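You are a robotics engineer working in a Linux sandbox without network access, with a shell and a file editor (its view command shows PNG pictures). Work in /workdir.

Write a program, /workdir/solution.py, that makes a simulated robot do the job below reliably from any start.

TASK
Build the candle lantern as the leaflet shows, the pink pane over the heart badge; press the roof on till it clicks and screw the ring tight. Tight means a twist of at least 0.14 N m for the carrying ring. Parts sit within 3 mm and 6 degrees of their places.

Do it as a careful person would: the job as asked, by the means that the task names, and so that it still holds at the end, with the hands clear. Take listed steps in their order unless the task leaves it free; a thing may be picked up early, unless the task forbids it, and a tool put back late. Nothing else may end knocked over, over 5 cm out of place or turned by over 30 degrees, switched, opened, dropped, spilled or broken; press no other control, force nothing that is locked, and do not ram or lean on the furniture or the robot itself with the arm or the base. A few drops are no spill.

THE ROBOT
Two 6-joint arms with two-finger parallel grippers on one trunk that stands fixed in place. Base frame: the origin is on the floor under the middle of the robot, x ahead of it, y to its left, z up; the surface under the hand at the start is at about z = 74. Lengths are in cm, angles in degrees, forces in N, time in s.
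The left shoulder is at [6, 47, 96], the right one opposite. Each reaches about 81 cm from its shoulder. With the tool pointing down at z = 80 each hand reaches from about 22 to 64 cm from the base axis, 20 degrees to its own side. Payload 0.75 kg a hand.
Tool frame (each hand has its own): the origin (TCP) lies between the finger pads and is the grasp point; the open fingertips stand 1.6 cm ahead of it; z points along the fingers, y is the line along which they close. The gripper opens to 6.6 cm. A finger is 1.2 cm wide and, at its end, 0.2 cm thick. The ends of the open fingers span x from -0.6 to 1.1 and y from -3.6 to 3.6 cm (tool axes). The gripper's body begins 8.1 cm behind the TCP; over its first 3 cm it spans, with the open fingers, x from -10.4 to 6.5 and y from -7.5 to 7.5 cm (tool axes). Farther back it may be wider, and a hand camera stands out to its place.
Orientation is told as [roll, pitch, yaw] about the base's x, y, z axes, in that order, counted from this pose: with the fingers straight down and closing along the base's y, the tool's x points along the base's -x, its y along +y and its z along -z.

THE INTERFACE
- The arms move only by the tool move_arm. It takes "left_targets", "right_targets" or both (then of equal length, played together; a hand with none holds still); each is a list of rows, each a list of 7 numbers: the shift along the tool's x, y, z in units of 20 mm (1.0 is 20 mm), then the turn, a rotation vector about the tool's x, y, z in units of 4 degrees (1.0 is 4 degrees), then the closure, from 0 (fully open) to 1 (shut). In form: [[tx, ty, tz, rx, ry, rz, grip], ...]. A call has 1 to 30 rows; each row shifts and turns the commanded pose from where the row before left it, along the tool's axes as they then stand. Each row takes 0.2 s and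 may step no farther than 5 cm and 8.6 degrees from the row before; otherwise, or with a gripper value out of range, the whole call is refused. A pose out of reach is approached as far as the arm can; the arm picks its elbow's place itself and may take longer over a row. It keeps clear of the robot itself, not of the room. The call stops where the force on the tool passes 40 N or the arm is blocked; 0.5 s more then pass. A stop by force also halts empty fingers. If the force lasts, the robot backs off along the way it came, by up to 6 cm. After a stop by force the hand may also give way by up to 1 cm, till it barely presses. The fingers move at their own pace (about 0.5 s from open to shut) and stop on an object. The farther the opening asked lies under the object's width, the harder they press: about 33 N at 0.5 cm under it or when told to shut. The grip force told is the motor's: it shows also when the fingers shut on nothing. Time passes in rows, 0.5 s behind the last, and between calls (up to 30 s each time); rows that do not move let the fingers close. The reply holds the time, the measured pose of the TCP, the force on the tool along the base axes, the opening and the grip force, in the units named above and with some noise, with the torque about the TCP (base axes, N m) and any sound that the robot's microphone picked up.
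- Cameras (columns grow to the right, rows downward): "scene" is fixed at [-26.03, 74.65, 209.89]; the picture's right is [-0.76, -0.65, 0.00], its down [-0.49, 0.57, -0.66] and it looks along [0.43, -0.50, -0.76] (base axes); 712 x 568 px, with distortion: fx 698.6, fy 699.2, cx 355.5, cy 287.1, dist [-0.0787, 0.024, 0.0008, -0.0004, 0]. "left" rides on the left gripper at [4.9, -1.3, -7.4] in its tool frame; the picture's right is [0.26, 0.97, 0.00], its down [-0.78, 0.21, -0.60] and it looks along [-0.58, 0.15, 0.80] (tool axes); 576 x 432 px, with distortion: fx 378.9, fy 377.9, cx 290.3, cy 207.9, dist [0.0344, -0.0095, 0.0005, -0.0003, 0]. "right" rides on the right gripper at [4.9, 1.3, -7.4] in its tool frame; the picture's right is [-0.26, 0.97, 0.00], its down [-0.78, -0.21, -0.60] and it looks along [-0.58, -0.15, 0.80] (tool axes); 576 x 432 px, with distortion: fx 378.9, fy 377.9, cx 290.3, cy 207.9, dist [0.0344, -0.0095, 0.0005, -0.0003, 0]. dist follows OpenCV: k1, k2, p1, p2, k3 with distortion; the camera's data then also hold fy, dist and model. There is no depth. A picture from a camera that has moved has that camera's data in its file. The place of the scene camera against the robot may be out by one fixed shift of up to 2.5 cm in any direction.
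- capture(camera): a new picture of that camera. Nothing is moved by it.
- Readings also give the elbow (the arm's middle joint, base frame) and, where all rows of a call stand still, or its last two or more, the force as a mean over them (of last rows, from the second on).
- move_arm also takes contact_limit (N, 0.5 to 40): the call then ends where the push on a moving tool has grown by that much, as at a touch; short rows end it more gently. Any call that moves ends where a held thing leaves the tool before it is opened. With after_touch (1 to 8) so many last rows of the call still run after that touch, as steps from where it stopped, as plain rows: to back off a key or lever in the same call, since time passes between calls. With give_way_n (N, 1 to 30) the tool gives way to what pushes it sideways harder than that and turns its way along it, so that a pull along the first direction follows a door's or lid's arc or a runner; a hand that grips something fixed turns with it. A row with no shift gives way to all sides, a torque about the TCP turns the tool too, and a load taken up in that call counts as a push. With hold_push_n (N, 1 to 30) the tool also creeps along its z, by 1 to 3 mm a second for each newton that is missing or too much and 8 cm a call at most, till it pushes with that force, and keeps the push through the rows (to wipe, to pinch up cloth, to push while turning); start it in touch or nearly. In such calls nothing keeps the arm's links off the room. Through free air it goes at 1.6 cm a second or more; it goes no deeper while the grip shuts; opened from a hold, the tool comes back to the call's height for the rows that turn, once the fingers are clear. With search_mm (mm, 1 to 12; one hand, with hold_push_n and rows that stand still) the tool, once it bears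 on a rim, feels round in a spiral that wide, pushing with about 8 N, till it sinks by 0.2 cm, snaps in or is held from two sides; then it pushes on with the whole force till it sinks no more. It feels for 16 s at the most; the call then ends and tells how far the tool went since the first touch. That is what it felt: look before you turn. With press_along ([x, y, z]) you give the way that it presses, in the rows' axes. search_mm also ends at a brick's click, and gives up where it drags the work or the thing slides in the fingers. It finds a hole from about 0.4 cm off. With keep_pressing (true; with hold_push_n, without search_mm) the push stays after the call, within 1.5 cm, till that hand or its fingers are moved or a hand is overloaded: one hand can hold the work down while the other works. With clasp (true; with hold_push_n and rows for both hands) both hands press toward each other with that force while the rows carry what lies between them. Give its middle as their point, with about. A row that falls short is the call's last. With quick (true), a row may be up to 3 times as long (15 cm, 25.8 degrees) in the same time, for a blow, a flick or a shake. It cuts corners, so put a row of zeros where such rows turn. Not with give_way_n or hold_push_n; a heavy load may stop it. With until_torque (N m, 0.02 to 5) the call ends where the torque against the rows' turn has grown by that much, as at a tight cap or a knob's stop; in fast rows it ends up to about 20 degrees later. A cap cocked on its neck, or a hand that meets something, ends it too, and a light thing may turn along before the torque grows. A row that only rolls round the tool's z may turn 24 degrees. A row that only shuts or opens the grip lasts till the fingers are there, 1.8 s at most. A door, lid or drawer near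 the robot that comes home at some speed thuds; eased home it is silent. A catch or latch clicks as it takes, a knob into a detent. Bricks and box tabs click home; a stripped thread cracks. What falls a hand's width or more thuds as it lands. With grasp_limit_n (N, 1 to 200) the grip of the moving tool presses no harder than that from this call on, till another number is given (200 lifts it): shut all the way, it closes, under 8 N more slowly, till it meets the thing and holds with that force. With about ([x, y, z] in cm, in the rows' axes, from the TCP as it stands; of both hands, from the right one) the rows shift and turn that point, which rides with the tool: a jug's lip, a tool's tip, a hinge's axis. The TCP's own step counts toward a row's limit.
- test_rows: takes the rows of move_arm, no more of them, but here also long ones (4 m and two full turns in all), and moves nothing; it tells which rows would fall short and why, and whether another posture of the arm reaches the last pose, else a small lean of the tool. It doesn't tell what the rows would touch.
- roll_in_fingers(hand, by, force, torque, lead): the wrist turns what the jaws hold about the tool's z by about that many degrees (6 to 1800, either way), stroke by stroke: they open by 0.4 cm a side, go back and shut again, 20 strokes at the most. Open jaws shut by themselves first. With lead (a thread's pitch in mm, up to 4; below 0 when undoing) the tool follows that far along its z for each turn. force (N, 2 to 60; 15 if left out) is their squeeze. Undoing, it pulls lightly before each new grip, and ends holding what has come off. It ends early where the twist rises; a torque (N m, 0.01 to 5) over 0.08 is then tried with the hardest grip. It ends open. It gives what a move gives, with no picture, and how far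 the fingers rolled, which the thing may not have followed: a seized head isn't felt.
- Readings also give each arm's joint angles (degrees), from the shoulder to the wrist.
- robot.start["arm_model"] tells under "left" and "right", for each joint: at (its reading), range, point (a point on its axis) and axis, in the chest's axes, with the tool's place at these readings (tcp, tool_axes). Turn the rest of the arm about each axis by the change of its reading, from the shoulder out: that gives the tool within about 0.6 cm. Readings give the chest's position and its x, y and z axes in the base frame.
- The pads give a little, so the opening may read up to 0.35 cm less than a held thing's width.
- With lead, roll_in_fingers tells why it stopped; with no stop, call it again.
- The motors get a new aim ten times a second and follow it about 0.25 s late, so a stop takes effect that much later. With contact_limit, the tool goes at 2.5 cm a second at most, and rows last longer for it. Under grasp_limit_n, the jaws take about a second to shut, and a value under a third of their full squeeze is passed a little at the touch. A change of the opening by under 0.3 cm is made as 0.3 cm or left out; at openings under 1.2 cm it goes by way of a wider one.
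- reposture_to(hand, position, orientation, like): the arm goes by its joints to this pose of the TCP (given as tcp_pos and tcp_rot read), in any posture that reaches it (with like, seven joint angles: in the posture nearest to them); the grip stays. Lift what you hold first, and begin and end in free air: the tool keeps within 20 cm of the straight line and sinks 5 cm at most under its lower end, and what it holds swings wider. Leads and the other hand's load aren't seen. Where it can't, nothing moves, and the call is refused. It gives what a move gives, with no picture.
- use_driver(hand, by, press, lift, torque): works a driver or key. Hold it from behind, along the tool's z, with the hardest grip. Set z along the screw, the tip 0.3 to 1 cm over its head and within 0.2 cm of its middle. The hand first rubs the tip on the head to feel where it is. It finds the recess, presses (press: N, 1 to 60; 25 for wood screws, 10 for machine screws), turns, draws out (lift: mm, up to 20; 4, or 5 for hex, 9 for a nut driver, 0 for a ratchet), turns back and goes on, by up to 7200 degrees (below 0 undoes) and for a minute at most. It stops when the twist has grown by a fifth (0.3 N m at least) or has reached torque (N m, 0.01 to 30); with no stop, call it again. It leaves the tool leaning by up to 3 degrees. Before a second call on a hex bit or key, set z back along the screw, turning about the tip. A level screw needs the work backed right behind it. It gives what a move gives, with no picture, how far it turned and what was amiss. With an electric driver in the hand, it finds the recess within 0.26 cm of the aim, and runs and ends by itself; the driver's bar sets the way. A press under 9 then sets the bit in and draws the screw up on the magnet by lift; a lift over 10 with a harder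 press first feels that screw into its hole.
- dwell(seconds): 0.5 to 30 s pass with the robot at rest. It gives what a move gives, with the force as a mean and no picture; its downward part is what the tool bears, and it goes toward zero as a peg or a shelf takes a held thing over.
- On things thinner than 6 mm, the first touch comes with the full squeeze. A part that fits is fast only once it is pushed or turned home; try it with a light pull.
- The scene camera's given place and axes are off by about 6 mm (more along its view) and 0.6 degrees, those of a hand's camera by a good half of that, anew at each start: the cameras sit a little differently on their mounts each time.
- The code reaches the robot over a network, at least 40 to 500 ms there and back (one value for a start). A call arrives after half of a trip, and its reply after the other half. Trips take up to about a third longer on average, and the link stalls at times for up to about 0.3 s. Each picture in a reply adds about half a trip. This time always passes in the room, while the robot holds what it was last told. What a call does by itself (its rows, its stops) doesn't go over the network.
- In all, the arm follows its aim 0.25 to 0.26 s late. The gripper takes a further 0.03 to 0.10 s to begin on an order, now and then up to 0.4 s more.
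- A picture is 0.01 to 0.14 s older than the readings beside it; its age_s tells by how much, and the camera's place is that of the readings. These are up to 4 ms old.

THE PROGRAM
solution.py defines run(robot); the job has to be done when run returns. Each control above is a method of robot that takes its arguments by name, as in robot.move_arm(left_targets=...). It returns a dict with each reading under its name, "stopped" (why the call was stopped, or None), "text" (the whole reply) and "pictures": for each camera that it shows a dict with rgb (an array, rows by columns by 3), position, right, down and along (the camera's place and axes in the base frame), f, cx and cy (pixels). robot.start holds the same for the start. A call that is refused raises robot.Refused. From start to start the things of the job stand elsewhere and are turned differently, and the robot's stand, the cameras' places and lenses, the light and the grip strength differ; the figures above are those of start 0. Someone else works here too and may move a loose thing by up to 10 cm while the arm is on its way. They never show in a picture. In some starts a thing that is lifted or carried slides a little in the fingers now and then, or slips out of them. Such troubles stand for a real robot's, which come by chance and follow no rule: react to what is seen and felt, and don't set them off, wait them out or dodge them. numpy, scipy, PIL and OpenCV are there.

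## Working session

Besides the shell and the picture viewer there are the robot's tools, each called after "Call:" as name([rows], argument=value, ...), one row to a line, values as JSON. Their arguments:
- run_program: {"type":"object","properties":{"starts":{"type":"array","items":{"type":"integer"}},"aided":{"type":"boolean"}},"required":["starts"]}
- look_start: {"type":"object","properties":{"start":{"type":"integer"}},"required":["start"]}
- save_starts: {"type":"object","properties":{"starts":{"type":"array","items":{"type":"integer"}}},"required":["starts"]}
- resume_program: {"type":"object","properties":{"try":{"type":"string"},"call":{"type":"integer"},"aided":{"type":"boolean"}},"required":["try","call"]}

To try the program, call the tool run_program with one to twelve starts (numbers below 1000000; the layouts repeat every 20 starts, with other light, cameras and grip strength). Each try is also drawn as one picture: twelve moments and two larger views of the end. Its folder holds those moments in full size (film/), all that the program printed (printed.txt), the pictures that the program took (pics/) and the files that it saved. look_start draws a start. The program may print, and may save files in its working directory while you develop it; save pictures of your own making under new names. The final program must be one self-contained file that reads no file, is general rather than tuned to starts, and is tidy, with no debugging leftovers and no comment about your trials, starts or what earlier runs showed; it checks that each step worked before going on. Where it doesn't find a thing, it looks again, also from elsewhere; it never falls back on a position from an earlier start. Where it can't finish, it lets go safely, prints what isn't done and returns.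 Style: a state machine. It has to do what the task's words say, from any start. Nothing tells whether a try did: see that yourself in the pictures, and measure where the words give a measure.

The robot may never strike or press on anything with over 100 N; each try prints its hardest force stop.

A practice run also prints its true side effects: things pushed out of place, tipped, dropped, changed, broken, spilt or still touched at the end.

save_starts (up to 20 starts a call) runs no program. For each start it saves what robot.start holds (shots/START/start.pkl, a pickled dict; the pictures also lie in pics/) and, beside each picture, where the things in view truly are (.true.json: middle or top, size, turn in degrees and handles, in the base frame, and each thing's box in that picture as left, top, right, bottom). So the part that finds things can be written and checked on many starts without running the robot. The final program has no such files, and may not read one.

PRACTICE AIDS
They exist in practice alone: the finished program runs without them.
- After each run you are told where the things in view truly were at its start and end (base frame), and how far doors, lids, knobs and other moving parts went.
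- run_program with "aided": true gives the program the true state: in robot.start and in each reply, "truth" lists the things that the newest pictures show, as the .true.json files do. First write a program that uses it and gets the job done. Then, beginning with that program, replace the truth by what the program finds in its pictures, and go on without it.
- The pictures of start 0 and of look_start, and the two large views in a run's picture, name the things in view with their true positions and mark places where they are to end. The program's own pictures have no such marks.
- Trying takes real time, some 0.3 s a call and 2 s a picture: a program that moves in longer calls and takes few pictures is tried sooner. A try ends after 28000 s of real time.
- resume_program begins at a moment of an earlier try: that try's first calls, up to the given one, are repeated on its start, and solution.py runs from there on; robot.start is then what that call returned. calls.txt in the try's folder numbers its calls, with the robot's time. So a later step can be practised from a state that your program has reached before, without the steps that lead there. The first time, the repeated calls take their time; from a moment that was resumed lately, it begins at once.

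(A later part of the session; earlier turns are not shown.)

```bash
cd /workdir && ls && ls src && wc -l src/*.py
```

```text
auto
build.py
cal.pkl
dev.py
dev_main.py
ds.py
dv.py
e1.py
errs.pkl
lg.sh
mont.py
o0.txt
o1.txt
off.py
old
p1.py
p2.py
p3.py
pics
probe3.py
probe4.py
probe5.py
rep.sh
ringlog.py
runs
shots
sites.pkl
solution.py
src
start0
sub.py
t1.txt
t11.py
t12.py
t20.py
t21.py
t22.py
v
x1.py
x2.py
a_geom.py
b_vision.py
c_arm.py
d_bodies.py
e_things.py
f_rig.py
g_eyes.py
h_hands.py
i_job.py
probe_base.py
   111 src/a_geom.py
   353 src/b_vision.py
   148 src/c_arm.py
    66 src/d_bodies.py
   257 src/e_things.py
   291 src/f_rig.py
   292 src/g_eyes.py
   250 src/h_hands.py
   477 src/i_job.py
    42 src/probe_base.py
  2287 total
```

```bash
cd /workdir && cat build.py && cat rep.sh && ls runs | tail -20
```

```text
"""build.py final | dev [resume.pkl [state]] [+extra.py]"""
import sys,glob
src=''.join(open(p).read() for p in sorted(glob.glob('/workdir/src/[a-z]_*.py')))
a=sys.argv[1:]; extra=[x[1:] for x in a if x[0]=='+']; a=[x for x in a if x[0]!='+']+[None,None]
if a[0]=='final': src=''.join(l for l in src.splitlines(True) if not l.rstrip().endswith('# DBG'))
else: src+=''.join(open(x).read() for x in extra)+'\nRESUME,RESUME_STATE,KEEP=%r,%r,False\n'%(a[1] and '/workdir/'+a[1],a[2])+open('/workdir/dev_main.py').read()
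compile(src,'s','exec'); open('/workdir/solution.py','w').write(src)
#!/bin/bash
# rep.sh RUN : compact report
for r in runs/$1_*; do echo -n "== ${r:9} "; grep -E "INSERTED" $r/dbg.txt | sed 's/ pane//' | awk '{printf "%s%s%s ", substr($4,1,2), $5, ($6=="[0" && $7=="0]") ? "" : "+"}'; echo -n "| "; grep -E " sits " $r/dbg.txt | sed 's/.*\[//; s/\]//; s/-//g' | awk '{for(i=1;i<=3;i++) if($i>m) m=$i; if($4>t) t=$4} END {printf "sit %s %s ", m, t}'; grep " push " $r/dbg.txt | tail -1 | awk '{printf "push %d ", $4}'; grep " stroke " $r/dbg.txt | tail -1 | awk '{printf "turn %d ", $NF+$4}';  grep tighten $r/dbg.txt | awk '{n++; v=$4} END {printf "%dx %s ", n, v}'; grep -E "SETBACK|SITS|view failed|no base|Traceback" $r/dbg.txt | sed 's/ [0-9]*s / /; s/SETBACK the //' | cut -c1-60 | tr '\n' ';'; echo; done
032_start112
032_start113
032_start118
032_start124
032_start128
032_start138
032_start148
033_start8
034_start101
034_start102
034_start103
034_start114
034_start115
034_start116
034_start117
034_start119
034_start168
034_start188
034_start208
034_start228
```

```bash
cd /workdir && python build.py dev && cat src/a_geom.py src/c_arm.py src/d_bodies.py
```

```text
import contextlib
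import functools
import itertools

import cv2
import numpy as np
from scipy.spatial import ConvexHull
from scipy.spatial.transform import Rotation

# ----------------------------------------------------------------------------------------------
# Poses (4 x 4 matrices; centimetres, and degrees at the interfaces)
# ----------------------------------------------------------------------------------------------
X, Y, Z = np.eye(3)
TOOL_DOWN = np.diag([-1.0, 1.0, -1.0])


def unit(v):
    v = np.asarray(v, float)
    return v / np.maximum(np.linalg.norm(v, axis=-1, keepdims=True), 1e-12)


def norm(v):
    return float(np.linalg.norm(v))


def wrap(angle, period=360.0):
    return (angle + period / 2) % period - period / 2


def rot(vector):
    """Rotation matrix of a rotation vector in radians."""
    return cv2.Rodrigues(np.asarray(vector, float))[0]


def rotvec(matrix):
    return Rotation.from_matrix(matrix[:3, :3]).as_rotvec()


def pose(rotation=None, position=(0.0, 0.0, 0.0)):
    out = np.eye(4)
    if rotation is not None:
        out[:3, :3] = rotation
    out[:3, 3] = position
    return out


def shift(x=0.0, y=0.0, z=0.0):
    return pose(None, (x, y, z))


def turn(axis, degrees):
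    return pose(rot(np.asarray(axis, float) * np.radians(degrees)))


def inv(t):
    return pose(t[:3, :3].T, -t[:3, :3].T @ t[:3, 3])


def apply(t, points):
    return np.asarray(points, float) @ t[:3, :3].T + t[:3, 3]


def upright(x, y, z, yaw=0.0):
    return shift(x, y, z) @ turn(Z, yaw)


def yaw_of(t):
    return float(np.degrees(np.arctan2(t[1, 0] - t[0, 1], t[0, 0] + t[1, 1])))


def angle_between(a, b):
    return float(np.degrees(np.arccos(np.clip(unit(a) @ unit(b), -1.0, 1.0))))


def tilt_of(t):
    return angle_between(t[:3, 2], Z)


def swing(a, b):
    """The smallest rotation that takes direction a to direction b."""
    return rot(unit(np.cross(a, b)) * np.radians(angle_between(a, b)))


def frame_from(z, y, position=(0.0, 0.0, 0.0)):
    z = unit(z)
    x = unit(np.cross(y, z))
    return pose(np.column_stack([x, np.cross(z, x), z]), position)


def gap(a, b):
    """Distance and angle between two poses."""
    return norm(a[:3, 3] - b[:3, 3]), float(np.degrees(norm(rotvec(inv(a) @ b))))


def blend(a, b, share):
    return pose(a[:3, :3] @ rot(share * rotvec(inv(a) @ b)), a[:3, 3] + share * (b[:3, 3] - a[:3, 3]))


def in_radians(step):
    return np.concatenate([step[:3], np.radians(step[3:])])


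def nudge(t, step):
    """Pose t moved by a small shift and turn, both in the parent's axes, about its own origin."""
    return pose(rot(step[3:6]) @ t[:3, :3], t[:3, 3] + step[:3])


def offset(a, b):
    """The nudge that takes pose a to pose b."""
    return np.concatenate([b[:3, 3] - a[:3, 3], rotvec(b[:3, :3] @ a[:3, :3].T)])



# ----------------------------------------------------------------------------------------------
# The arms. Joints: waist, shoulder, elbow, forearm roll, wrist bend, tool roll
# ----------------------------------------------------------------------------------------------
UPPER_ARM, FOREARM, HAND = np.array([5.955, 0.0, 30.0]), 30.0, 19.97
JOINT_AXES = (Z, Y, Y, Z, Y, Z)
JOINT_RANGE = np.array([(-170, 170), (-100, 66), (30, 170), (-120, 120), (12, 122), (-171, 171)], float)
JOINT_PLAY = np.array([0.27, 0.66, 0.38, 0.22, 0.04, 0.27])
JOINT_STIFFNESS = np.array([43.0, 265.0, 227.0, 10.4, 37.0, 10.4])  # N m per radian
FULL_OPENING = 6.6


def links(shoulder, joints):
    """The poses after each joint, and last that of the tool."""
    out = [pose(None, shoulder)]
    for angle, axis, length in zip(joints, JOINT_AXES, (0 * Z, 0 * Z, UPPER_ARM, FOREARM * Z, 0 * Z, 0 * Z)):
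        out.append(out[-1] @ pose(rot(axis * np.radians(angle)), length))
    return out[1:] + [out[-1] @ shift(z=HAND)]


def joints_for(shoulder, tool):
    """The joint angles for a tool pose, elbow up; a pose out of reach gives a straight elbow."""
    wrist = tool[:3, 3] - HAND * tool[:3, 2] - shoulder
    upper, lean = norm(UPPER_ARM), np.arctan2(UPPER_ARM[0], UPPER_ARM[2])
    bend = np.arccos(np.clip((wrist @ wrist - upper ** 2 - FOREARM ** 2) / (2 * upper * FOREARM), -1.0, 1.0))
    waist = np.arctan2(wrist[1], wrist[0])
    lift = (np.arctan2(np.hypot(wrist[0], wrist[1]), wrist[2]) - lean
            - np.arctan2(FOREARM * np.sin(bend), upper + FOREARM * np.cos(bend)))
    rest = (rot(Z * waist) @ rot(Y * (lift + bend + lean))).T @ tool[:3, :3]
    return np.degrees([waist, lift, bend + lean, np.arctan2(rest[1, 2], rest[0, 2]),
                       np.arccos(np.clip(rest[2, 2], -1.0, 1.0)), np.arctan2(rest[2, 1], -rest[2, 0])])


def camera_pose(data):
    axes = np.column_stack([data["right"], data["down"], data["along"]])
    return pose(Rotation.from_matrix(axes).as_matrix(), data["position"])


class Arm:
    """One arm: what it reads, by how much that is wrong, and what it was last told."""

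    def __init__(self, side, start):
        self.side = side
        self.shoulder = np.add(start["chest position"], start["arm_model"][side]["point"][1])
        self.error = np.zeros(12)  # joint offsets, shift of the shoulder, turn of the camera about the TCP
        self.read(start)
        self.command, self.grip = self.reading, 0.0
        self.bias, self.doubt = np.zeros(6), np.full(6, 4.0)  # of the command against the joints
        self.nominal_mount = self.mount = inv(self.reading) @ camera_pose(start["pictures"][side])
        self.greys = []
        self.load, self.grasp, self.origin = None, None, None  # the thing in the fingers, how and where it was taken
        self.hold = np.eye(4)  # its pose in the tool's axes

    def read(self, reply):
        angles = Rotation.from_euler("xyz", reply[self.side + "_tcp_rot"], degrees=True)
        self.reading = pose(angles.as_matrix() @ TOOL_DOWN, reply[self.side + "_tcp_pos"])
        self.joints = joints_for(self.shoulder, self.reading)
        self.opening, self.twist = reply[self.side + "_opening"], reply[self.side + "_torque"][2]

    def true_links(self, joints, error=None):
        error = self.error if error is None else error
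        return links(self.shoulder + error[6:9], joints + error[:6])

    def tool_at(self, joints):
        return self.true_links(joints)[-1]

    def camera_at(self, joints, error=None):
        error = self.error if error is None else error
        return self.true_links(joints, error)[-1] @ pose(rot(np.radians(error[9:]))) @ self.mount

    @property
    def tool(self):
        return self.tool_at(self.joints)

    def solve(self, tool):
        return joints_for(self.shoulder + self.error[6:9], tool) - self.error[:6]

    @staticmethod
    def ease(joints):
        """How many degrees are left to the nearest end of a joint's useful range."""
        return float(np.min(np.minimum(joints - JOINT_RANGE[:, 0], JOINT_RANGE[:, 1] - joints)))

    def line(self, start, goal, step=2.0):
        """The joint path that takes the tool straight from one pose to another."""
        distance, angle = gap(start, goal)
        count = int(np.ceil(max(distance / step, angle / 6.0, 1e-9)))
        return [self.solve(blend(start, goal, (k + 1) / count)) for k in range(count)]

    def sweep(self, start, goal):
        """The path that takes the joints evenly from one posture to another."""
        distance, angle = gap(self.tool_at(start), self.tool_at(goal))
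        count = int(np.ceil(max(distance / 3.0, angle / 7.0, np.abs(goal - start).max() / 7.5, 1e-9)))
        return [start + (goal - start) * (k + 1) / count for k in range(count)]

    def rows_to(self, joints):
        """The rows that take the command to a posture."""
        goal = links(self.shoulder, joints)[-1]
        distance, angle = gap(self.command, goal)
        count = int(np.ceil(max(distance / 4.8, angle / 8.4, 1e-9)))
        rows = []
        for left in range(count, 0, -1):
            following = blend(self.command, goal, 1.0 / left)
            step = inv(self.command) @ following
            rows.append([*(step[:3, 3] / 2.0).tolist(), *(np.degrees(rotvec(step)) / 4.0).tolist(), self.grip])
            self.command = following
        return rows

    def rows_along(self, path):
        """Rows for a joint path: each joint is led by its friction's play, and left in the middle of it."""
        rows, before, sense = [], self.joints, np.zeros(6)
        for joints in path:
            sense = np.clip((joints - before) / 0.03, -1.0, 1.0)
            rows += self.rows_to(joints + self.bias + sense * JOINT_PLAY)
            before = joints
        rows += 2 * self.rows_to(path[-1] + self.bias + sense * JOINT_PLAY)
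        return rows + self.rows_to(path[-1] + self.bias), sense

    def learn(self, start, goal, sense):
        """Takes a share of what each driven joint missed its goal by into the command's bias."""
        self.doubt += 0.05 + (np.abs(goal - start).max() / 15.0) ** 2
        share = self.doubt / (self.doubt + 1.0) * (np.abs(sense) > 0.99)
        self.bias += share * np.clip(goal - self.joints, -1.5, 1.5)
        self.doubt *= 1.0 - share

    def wind_up(self, joints, force):
        """How far the command has to lie beyond a posture for the tool to push straight down with a force."""
        chain = self.true_links(joints)
        torques = [np.cross(chain[-1][:3, 3] - link[:3, 3], -force * Z) @ link[:3, :3] @ axis / 100
                   for link, axis in zip(chain, JOINT_AXES)]
        return np.degrees(torques / JOINT_STIFFNESS)

    def restart(self):
        """After a call that was cut short, the command stands where the tool stands."""
        self.command = links(self.shoulder, self.joints + self.bias)[-1]
        self.doubt = np.full(6, 4.0)

    def trim(self, goal, tip):
        """The posture for a small correction of a point on the tool; the wrist alone does it where it can."""
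        here = self.tool @ shift(*tip)
        scale = np.concatenate([[0.04, 0.04, 0.15], np.radians([0.6, 0.6, 0.4])])
        wanted = offset(here, goal @ shift(*tip)) / scale
        slopes = np.column_stack([offset(here, self.tool_at(self.joints + step) @ shift(*tip)) / scale
                                  for step in np.eye(6)[3:]])
        turns = np.linalg.lstsq(slopes, wanted, rcond=None)[0]
        if np.abs(wanted - slopes @ turns).max() < 0.8:
            return self.joints + np.concatenate([np.zeros(3), turns])
        return self.solve(goal)


# ----------------------------------------------------------------------------------------------
# Coarse bodies for keeping clear of things
# ----------------------------------------------------------------------------------------------
class Body:
    """A union of convex hulls, with points along their edges."""

    def __init__(self, corner_sets, spacing=0.8):
        planes, skin = [], []
        for corners in corner_sets:
            hull = ConvexHull(corners)
            planes.append(np.unique(hull.equations.round(4) + 0.0, axis=0))
            for face, (triangle, neighbours) in enumerate(zip(hull.simplices, hull.neighbors)):
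                for k, other in enumerate(neighbours):
                    if other > face and hull.equations[face, :3] @ hull.equations[other, :3] < 0.999:
                        a, b = corners[np.delete(triangle, k)]
                        skin.append(np.linspace(a, b, int(norm(b - a) / spacing) + 2))
        self.starts = np.cumsum([0] + [len(p) for p in planes[:-1]])
        self.planes, self.skin = np.concatenate(planes), np.unique(np.concatenate(skin).round(2), axis=0)
        self.middle = (self.skin.min(0) + self.skin.max(0)) / 2
        self.half = self.skin.max(0) - self.middle

    def distance(self, points, limit):
        points = points[(np.abs(points - self.middle) < self.half + limit).all(1)]
        if not len(points):
            return limit
        sides = points @ self.planes[:, :3].T + self.planes[:, 3]
        return min(limit, float(np.maximum.reduceat(sides, self.starts, axis=1).min()))


def separation(first, second, limit):
    """How far two (body, place) pairs are apart, up to a limit."""
    (a, at_a), (b, at_b) = first, second
    if norm(apply(at_a, a.middle) - apply(at_b, b.middle)) > norm(a.half) + norm(b.half) + limit:
        return limit
    between = inv(at_a) @ at_b
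    return b.distance(apply(inv(between), a.skin), a.distance(apply(between, b.skin), limit))


def both_fingers(corner_sets, opening):
    return [(corners + (0, opening / 2, 0)) * (1, side, 1) for side in (1, -1) for corners in corner_sets]


FINGER_ROOT = [(-2.04, 0.48, -4.07), (2.07, 0.3, -4.07), (-2.04, 2.27, -4.07), (2.07, 2.27, -4.07)]
FINGER_SEEN = np.concatenate([box((-0.165, 0.853), (0, 0.075), (1.6,)), FINGER_ROOT])
FINGER_FELT = np.concatenate([box((-0.17, 0.86), (0, 0.2), (1.6,)), FINGER_ROOT])
KNUCKLE = np.concatenate([box((-2.1, 2.1), (0.3, 2.3), (-4.0,)), box((-2.6, 2.62), (0.3, 2.3), (-4.9, -6.0)),
                          box((-2.0, 1.8), (0.3, 2.3), (-8.1,))])
PALM = [box((-2.8, 3.0), (-7.5, 7.5), (-11.1, -7.8)), box((3.0, 6.6), (-2.9, 2.9), (-10.5, -6.6)),
        box((-10.5, -2.0), (-2.6, 2.6), (-14.0, -8.0)), box((-3.5, 3.5), (-3.5, 3.5), (-23.0, -11.0))]
PALM_BODY, PALM_SHAPE = Body(PALM, 1.2), [Piece(corners, None) for corners in PALM]
STAND = box((0.0, 17.2), (-60.0, 60.0), (70.0, 84.3))
STAND_BODY, STAND_SHAPE = Body([STAND], 1.0), [Piece(STAND + (0.3, 0.0, 0.0), None)]
FOREARM_BODY = Body([box((-3.0, 3.0), (-3.5, 3.5), (-2.0, FOREARM))], 2.0)


@functools.lru_cache(None)
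def finger_body(opening):
    return Body(both_fingers([FINGER_FELT, KNUCKLE], opening), 0.6)


@functools.lru_cache(None)
def finger_shape(opening):
    return ([Piece(corners, "black") for corners in both_fingers([FINGER_SEEN], opening)]
            + [Piece(corners, None) for corners in both_fingers([KNUCKLE], opening)])
```

```bash
cd /workdir && cat src/h_hands.py
```

```text
# ----------------------------------------------------------------------------------------------
# Taking, carrying and fitting things
# ----------------------------------------------------------------------------------------------
RUNNING_TWIST, TIGHT_TWIST = 0.22, 0.42  # N m as read, which includes about 0.1 of friction in wrist and thread
LEAST_THREAD = 700.0  # a ring that stops after fewer degrees is cocked


class Grasp:
    """A pose of the tool in a thing's axes, the width that the fingers then hold, and how wide they open for it.

    The hand comes in from the approach's distance. With a dip, the fingertips may come to rest on what
    a flat thing lies on, up to that much above the pose.
    """

    def __init__(self, tool, width, opening, cost=0.0, dip=0.0, approach=5.0):
        self.tool, self.width, self.opening = tool, width, opening
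        self.cost, self.dip, self.approach = cost, dip, approach

    def at(self, place, back=0.0):
        """The tool's pose for a thing at a place, some share of the approach short of it."""
        return shift(z=self.dip) @ place @ self.tool @ shift(z=-back * self.approach)


def strain(arm, tools):
    """How awkward the worst of some tool poses is for an arm; infinite out of its reach."""
    ease = min(arm.ease(arm.solve(tool)) for tool in tools)
    return max(30.0 - ease, 0.0) ** 2 / 20 if ease > 2.0 else np.inf


class Hands:
    def __init__(self, rig, eyes):
        self.rig, self.eyes, self.things = rig, eyes, rig.things
        self.screwed = 0.0  # degrees that the ring has been turned on its thread

    def room(self, arm, thing, grasp, place, backs=(0.0, 0.4, 1.0)):
        """The least room that the open hand has on its way to or from a grasp."""
        was, thing.place = thing.place, place
        room = min(self.rig.clearance(arm, arm.solve(grasp.at(place, back)), grasp.opening, limit=0.8)
                   for back in backs)
        thing.place = was
        return room

    def choose(self, arm, thing, grasps, places, lift, room=0.25):
        """The easiest grasp that both takes the thing and leaves it at one of the places, and that place.

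        The thing's axes are turned to those of its twin that the grasp is meant for.
        """
        options = []
        for grasp in grasps:
            starts = [(start, grasp.cost + self.rig.vary(4.0) + 30 * abs((start @ grasp.tool)[2, 1])
                       + strain(arm, [grasp.at(start), grasp.at(start, 1.0)]))
                      for start in (thing.place @ twin for twin in thing.twins)]
            starts = [(cost, start) for start, cost in starts if np.isfinite(cost)]
            if starts:
                ends = [(strain(arm, [grasp.at(place, 0.6), shift(z=lift) @ grasp.at(place)]), place)
                        for place in places]
                ends = [(cost, place) for cost, place in ends if np.isfinite(cost)]
                if ends:
                    bound = min(cost for cost, _ in starts) + min(cost for cost, _ in ends)
                    options.append((bound, grasp, starts, ends))
        best = (np.inf, None, None, None)
        for bound, grasp, starts, ends in sorted(options, key=lambda option: option[0]):
            if bound >= best[0]:
                break
            picks = []
            for side, least in ((starts, room), (ends, max(room, 0.03))):
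                picks += itertools.islice(((cost, place) for cost, place in sorted(side, key=lambda pair: pair[0])
                                           if self.room(arm, thing, grasp, place) > least), 1)
                if not picks:
                    break
            if len(picks) == 2 and picks[0][0] + picks[1][0] < best[0]:
                best = (picks[0][0] + picks[1][0], grasp, picks[0][1], picks[1][1])
        if best[1]:
            thing.place = best[2]
            debug("chosen", thing.name, best[0], best[2] @ best[1].tool, best[3] @ best[1].tool, best[1].width)  # DBG
        return best[1], best[3]

    def reach(self, arm, thing, grasp):
        """Brings the open fingers round a thing, after a last look at it from close by; returns where it was seen."""
        rig = self.rig
        rig.set_fingers(arm, grasp.opening)
        rig.travel(arm, arm.solve(grasp.at(thing.place, 1.0)))
        picture, plumb = rig.look(arm), np.abs(thing.place[2, :3]) > 0.8
        slack = np.concatenate([np.where(plumb, 0.02, 0.2), np.where(plumb, 1.5, 0.05 if thing.name in PANES else 0.5)])
        fit = refit(thing, [picture], self.things, thing.place, (14, 10, 6, 4), slack, thing.from_above,
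                    0.8 if thing.name == "ring" else 0.55)
        snap("take", picture, [(thing, fit.place if fit else thing.place)])  # DBG
        debug("last look", thing.name, fit and (fit.support, fit.matched, offset(thing.place, fit.place) * [10, 10, 10, 57, 57, 57]))  # DBG
        if fit is None:
            raise Setback(f"the {thing.name} is no longer where it was")
        goal = fit.place @ grasp.tool
        over = shift(z=0.55 if grasp.dip else 0.0) @ goal
        rig.glide(arm, over @ shift(z=-2.0))
        rig.glide(arm, over, 0.7)
        debug("short", (inv(over) @ arm.tool)[2, 3] * -10)  # DBG
        if (inv(over) @ arm.tool)[2, 3] < -0.35:
            self.let_go(arm, grasp)
            raise Setback(f"the fingers do not get down round the {thing.name}")
        rig.settle(arm, over, 0.08 if grasp.dip else 0.12, tries=3)
        if grasp.dip:
            rig.glide(arm, goal, 0.2, free=False)
        return fit.place

    def grip(self, arm, thing, grasp):
        """Shuts the fingers and makes sure that they have what they were meant to."""
        self.rig.set_fingers(arm, 0.0)
        debug("closed", arm.opening, grasp.width)  # DBG
        if not -0.45 < arm.opening - grasp.width < 0.35 or arm.opening < 0.08:
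            self.let_go(arm, grasp)
            raise Setback(f"the fingers missed the {thing.name}")

    def take(self, arm, thing, grasp):
        place = self.reach(arm, thing, grasp)
        self.grip(arm, thing, grasp)
        debug("took", offset(place @ grasp.tool, arm.tool) * [10, 10, 10, 57, 57, 57])  # DBG
        held, across = inv(place) @ arm.tool, grasp.tool[:3, 1]
        held = pose(swing(held[:3, 1], across) @ held[:3, :3],
                    held[:3, 3] - across * (across @ (held[:3, 3] - grasp.tool[:3, 3])))
        arm.load, arm.hold, arm.grasp, arm.origin = thing, inv(held), grasp, place
        thing.place = arm.tool @ arm.hold

    def let_go(self, arm, grasp):
        arm.load = None
        self.rig.set_fingers(arm, grasp.opening)
        self.rig.glide(arm, shift(z=grasp.dip) @ arm.tool @ shift(z=-grasp.approach))

    def lift(self, arm, height):
        """Raises the held thing; returns by how much the hand falls short, as it does under a weight."""
        goal = shift(z=height) @ arm.tool
        self.rig.glide(arm, goal, 1.0)
        self.check_hold(arm)
        debug("lifted", (goal[2, 3] - arm.tool[2, 3]) * 10)  # DBG
        return goal[2, 3] - arm.tool[2, 3]

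    def draw_out(self, arm):
        """Raises the held thing till it is clear of everything."""
        for _ in range(5):
            if self.rig.clearance(arm, arm.joints) > 0.2:
                break
            self.lift(arm, 2.5)

    @staticmethod
    def holds(arm):
        return arm.opening > max(arm.grasp.width - 0.6, 0.1)

    def check_hold(self, arm):
        if not self.holds(arm):
            thing, arm.load = arm.load, None
            raise Setback(f"the {thing.name} has slipped out of the fingers")

    def set_down(self, arm, place):
        """Puts the held thing on a surface and leaves it there."""
        rig, goal = self.rig, place @ inv(arm.hold)
        rig.travel(arm, arm.solve(shift(z=2.5) @ goal))
        self.check_hold(arm)
        rig.glide(arm, shift(z=0.4) @ goal, 1.0)
        rig.glide(arm, shift(z=-0.2) @ goal, 0.25, free=False)
        self.let_go(arm, arm.grasp)

    def watch(self, arm, base, point, distance, slack):
        """Corrects the held thing's pose in the fingers, with the other hand looking at a point of a base thing."""
        thing = arm.load
        pictures = self.eyes.two_views(self.rig.other(arm), point, (-38, 22), distance, base)
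        if thing.name not in PANES:
            pictures.append(self.rig.look(arm))
        self.check_hold(arm)
        step = self.eyes.gauge(thing, base, pictures, slack)
        if step is None:
            raise Setback(f"the {thing.name} is not seen in the fingers")
        thing.place = nudge(thing.place, step)
        arm.hold = inv(arm.tool) @ thing.place

    def sink(self, arm, seat, height):
        """Lowers the held thing to a height over its seat; returns the height that it gets to."""
        goal = shift(z=height) @ seat @ inv(arm.hold)
        self.rig.glide(arm, goal, 0.3, free=False, start=shift(z=arm.tool[2, 3] - goal[2, 3]) @ goal)
        debug("sink", height, arm.load.place[2, 3] - seat[2, 3])  # DBG
        return arm.load.place[2, 3] - seat[2, 3]

    def enter(self, arm, seat, mouth, pokes):
        """Tries to get the held thing's foot past the mouth of its seat, which is at a height over that.

        Each poke tells how deep to aim, and how deep the foot then has to get.
        """
        hover = shift(z=mouth + 0.25) @ seat @ inv(arm.hold)
        self.rig.glide(arm, hover, 0.7)
        self.rig.settle(arm, hover, 0.07, arm.hold[:3, 3], 4)
        debug("hover", offset(shift(z=mouth) @ seat, arm.load.place)[:3] @ seat[:3, :3] * 10)  # DBG
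        entered = all(self.sink(arm, seat, mouth - depth) < mouth - least for depth, least in pokes)
        debug("sunk", offset(shift(z=mouth) @ seat, arm.load.place)[:3] @ seat[:3, :3] * 10, entered)  # DBG
        self.check_hold(arm)
        if not entered:
            self.rig.glide(arm, hover, 0.7, free=False)
        return entered

    def press_home(self, arm):
        """Presses the held thing down harder and harder till it clicks; tells if it did."""
        posture, pushed, self.rig.heard = arm.joints, 0.0, ""
        for force in (14.0, 21.0, 26.0, 30.0, 34.0, 37.0):
            stopped, pushed = self.rig.push(arm, posture, np.linspace(pushed, force, 6)), force
            debug("push", force, arm.tool[:3, 3] - arm.tool_at(posture)[:3, 3])  # DBG
            if stopped or self.rig.heard:
                break
        if not stopped:
            self.rig.push(arm, posture, np.linspace(pushed, 0.0, 4))
        return bool(self.rig.heard)

    def stroke(self, arm, ring):
        """Gives the ring in the fingers half a turn and lets it go; tells if it came to be tight.

        The hand bears down all the while, which keeps the lantern from tipping or turning along.
        """
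        rig, start, posture = self.rig, arm.tool, arm.joints
        sweep, stuck, cocked = min(180.0, JOINT_RANGE[5, 1] - 6.0 - posture[5]), False, False
        while not stuck and arm.joints[5] - posture[5] < sweep - 9.0:
            done = arm.joints[5] - posture[5]
            rig.push(arm, posture, (4.0, 8.0, 12.0), done + 3.0)
            stopped = arm.twist < RUNNING_TWIST and rig.push(
                arm, posture, 12.0, np.linspace(done + 6.0, sweep, int((sweep - done) / 6.0)), until_torque=0.12)
            debug("stroke", arm.joints[5] - posture[5], arm.twist, arm.opening, (arm.tool[:3, 3] - start[:3, 3]) * 10, self.screwed)  # DBG
            if stopped or arm.twist > RUNNING_TWIST:
                cocked = self.screwed < LEAST_THREAD
                stuck = self.tighten(arm, RUNNING_TWIST + 0.08 if cocked else TIGHT_TWIST)
        if stuck and cocked:
            rig.push(arm, arm.joints, 5.0, -np.linspace(0.0, min(120.0, arm.joints[5] - JOINT_RANGE[5, 0]), 20))
        turned, before, after = arm.joints[5] - posture[5], start[:2, 3], arm.tool[:2, 3]
        axis, spin = ring.place[:2, 3] + after - before, (arm.tool @ inv(start))[:2, :2]
        if turned > 120.0:
            axis = np.linalg.solve(np.eye(2) - spin, after - spin @ before)
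        ring.place = upright(*axis, ring.place[2, 3], yaw_of(ring.place) + yaw_of(arm.tool @ inv(start)))
        self.screwed += turned
        rig.push(arm, arm.joints, (8.0, 4.0, 0.0))
        rig.set_fingers(arm, 5.4)
        return stuck and not cocked

    def tighten(self, arm, twist):
        """Turns on degree by degree; tells if the twist rose to the given one, or stayed high for a long way."""
        posture, twists = arm.joints, []
        self.rig.push(arm, posture, (12.0, 17.0, 22.0))
        for roll in np.arange(1.0, min(36.0, JOINT_RANGE[5, 1] - posture[5])):
            self.rig.push(arm, posture, 22.0, roll)
            twists.append(arm.twist)
            debug("tighten", arm.twist, arm.joints[5] - posture[5], arm.opening)  # DBG
            if arm.twist > twist:
                return True
            if len(twists) >= 5 and max(twists[-5:]) < RUNNING_TWIST:
                break
        return len(twists) > 30 and np.mean(twists[-10:]) > RUNNING_TWIST + 0.06
```

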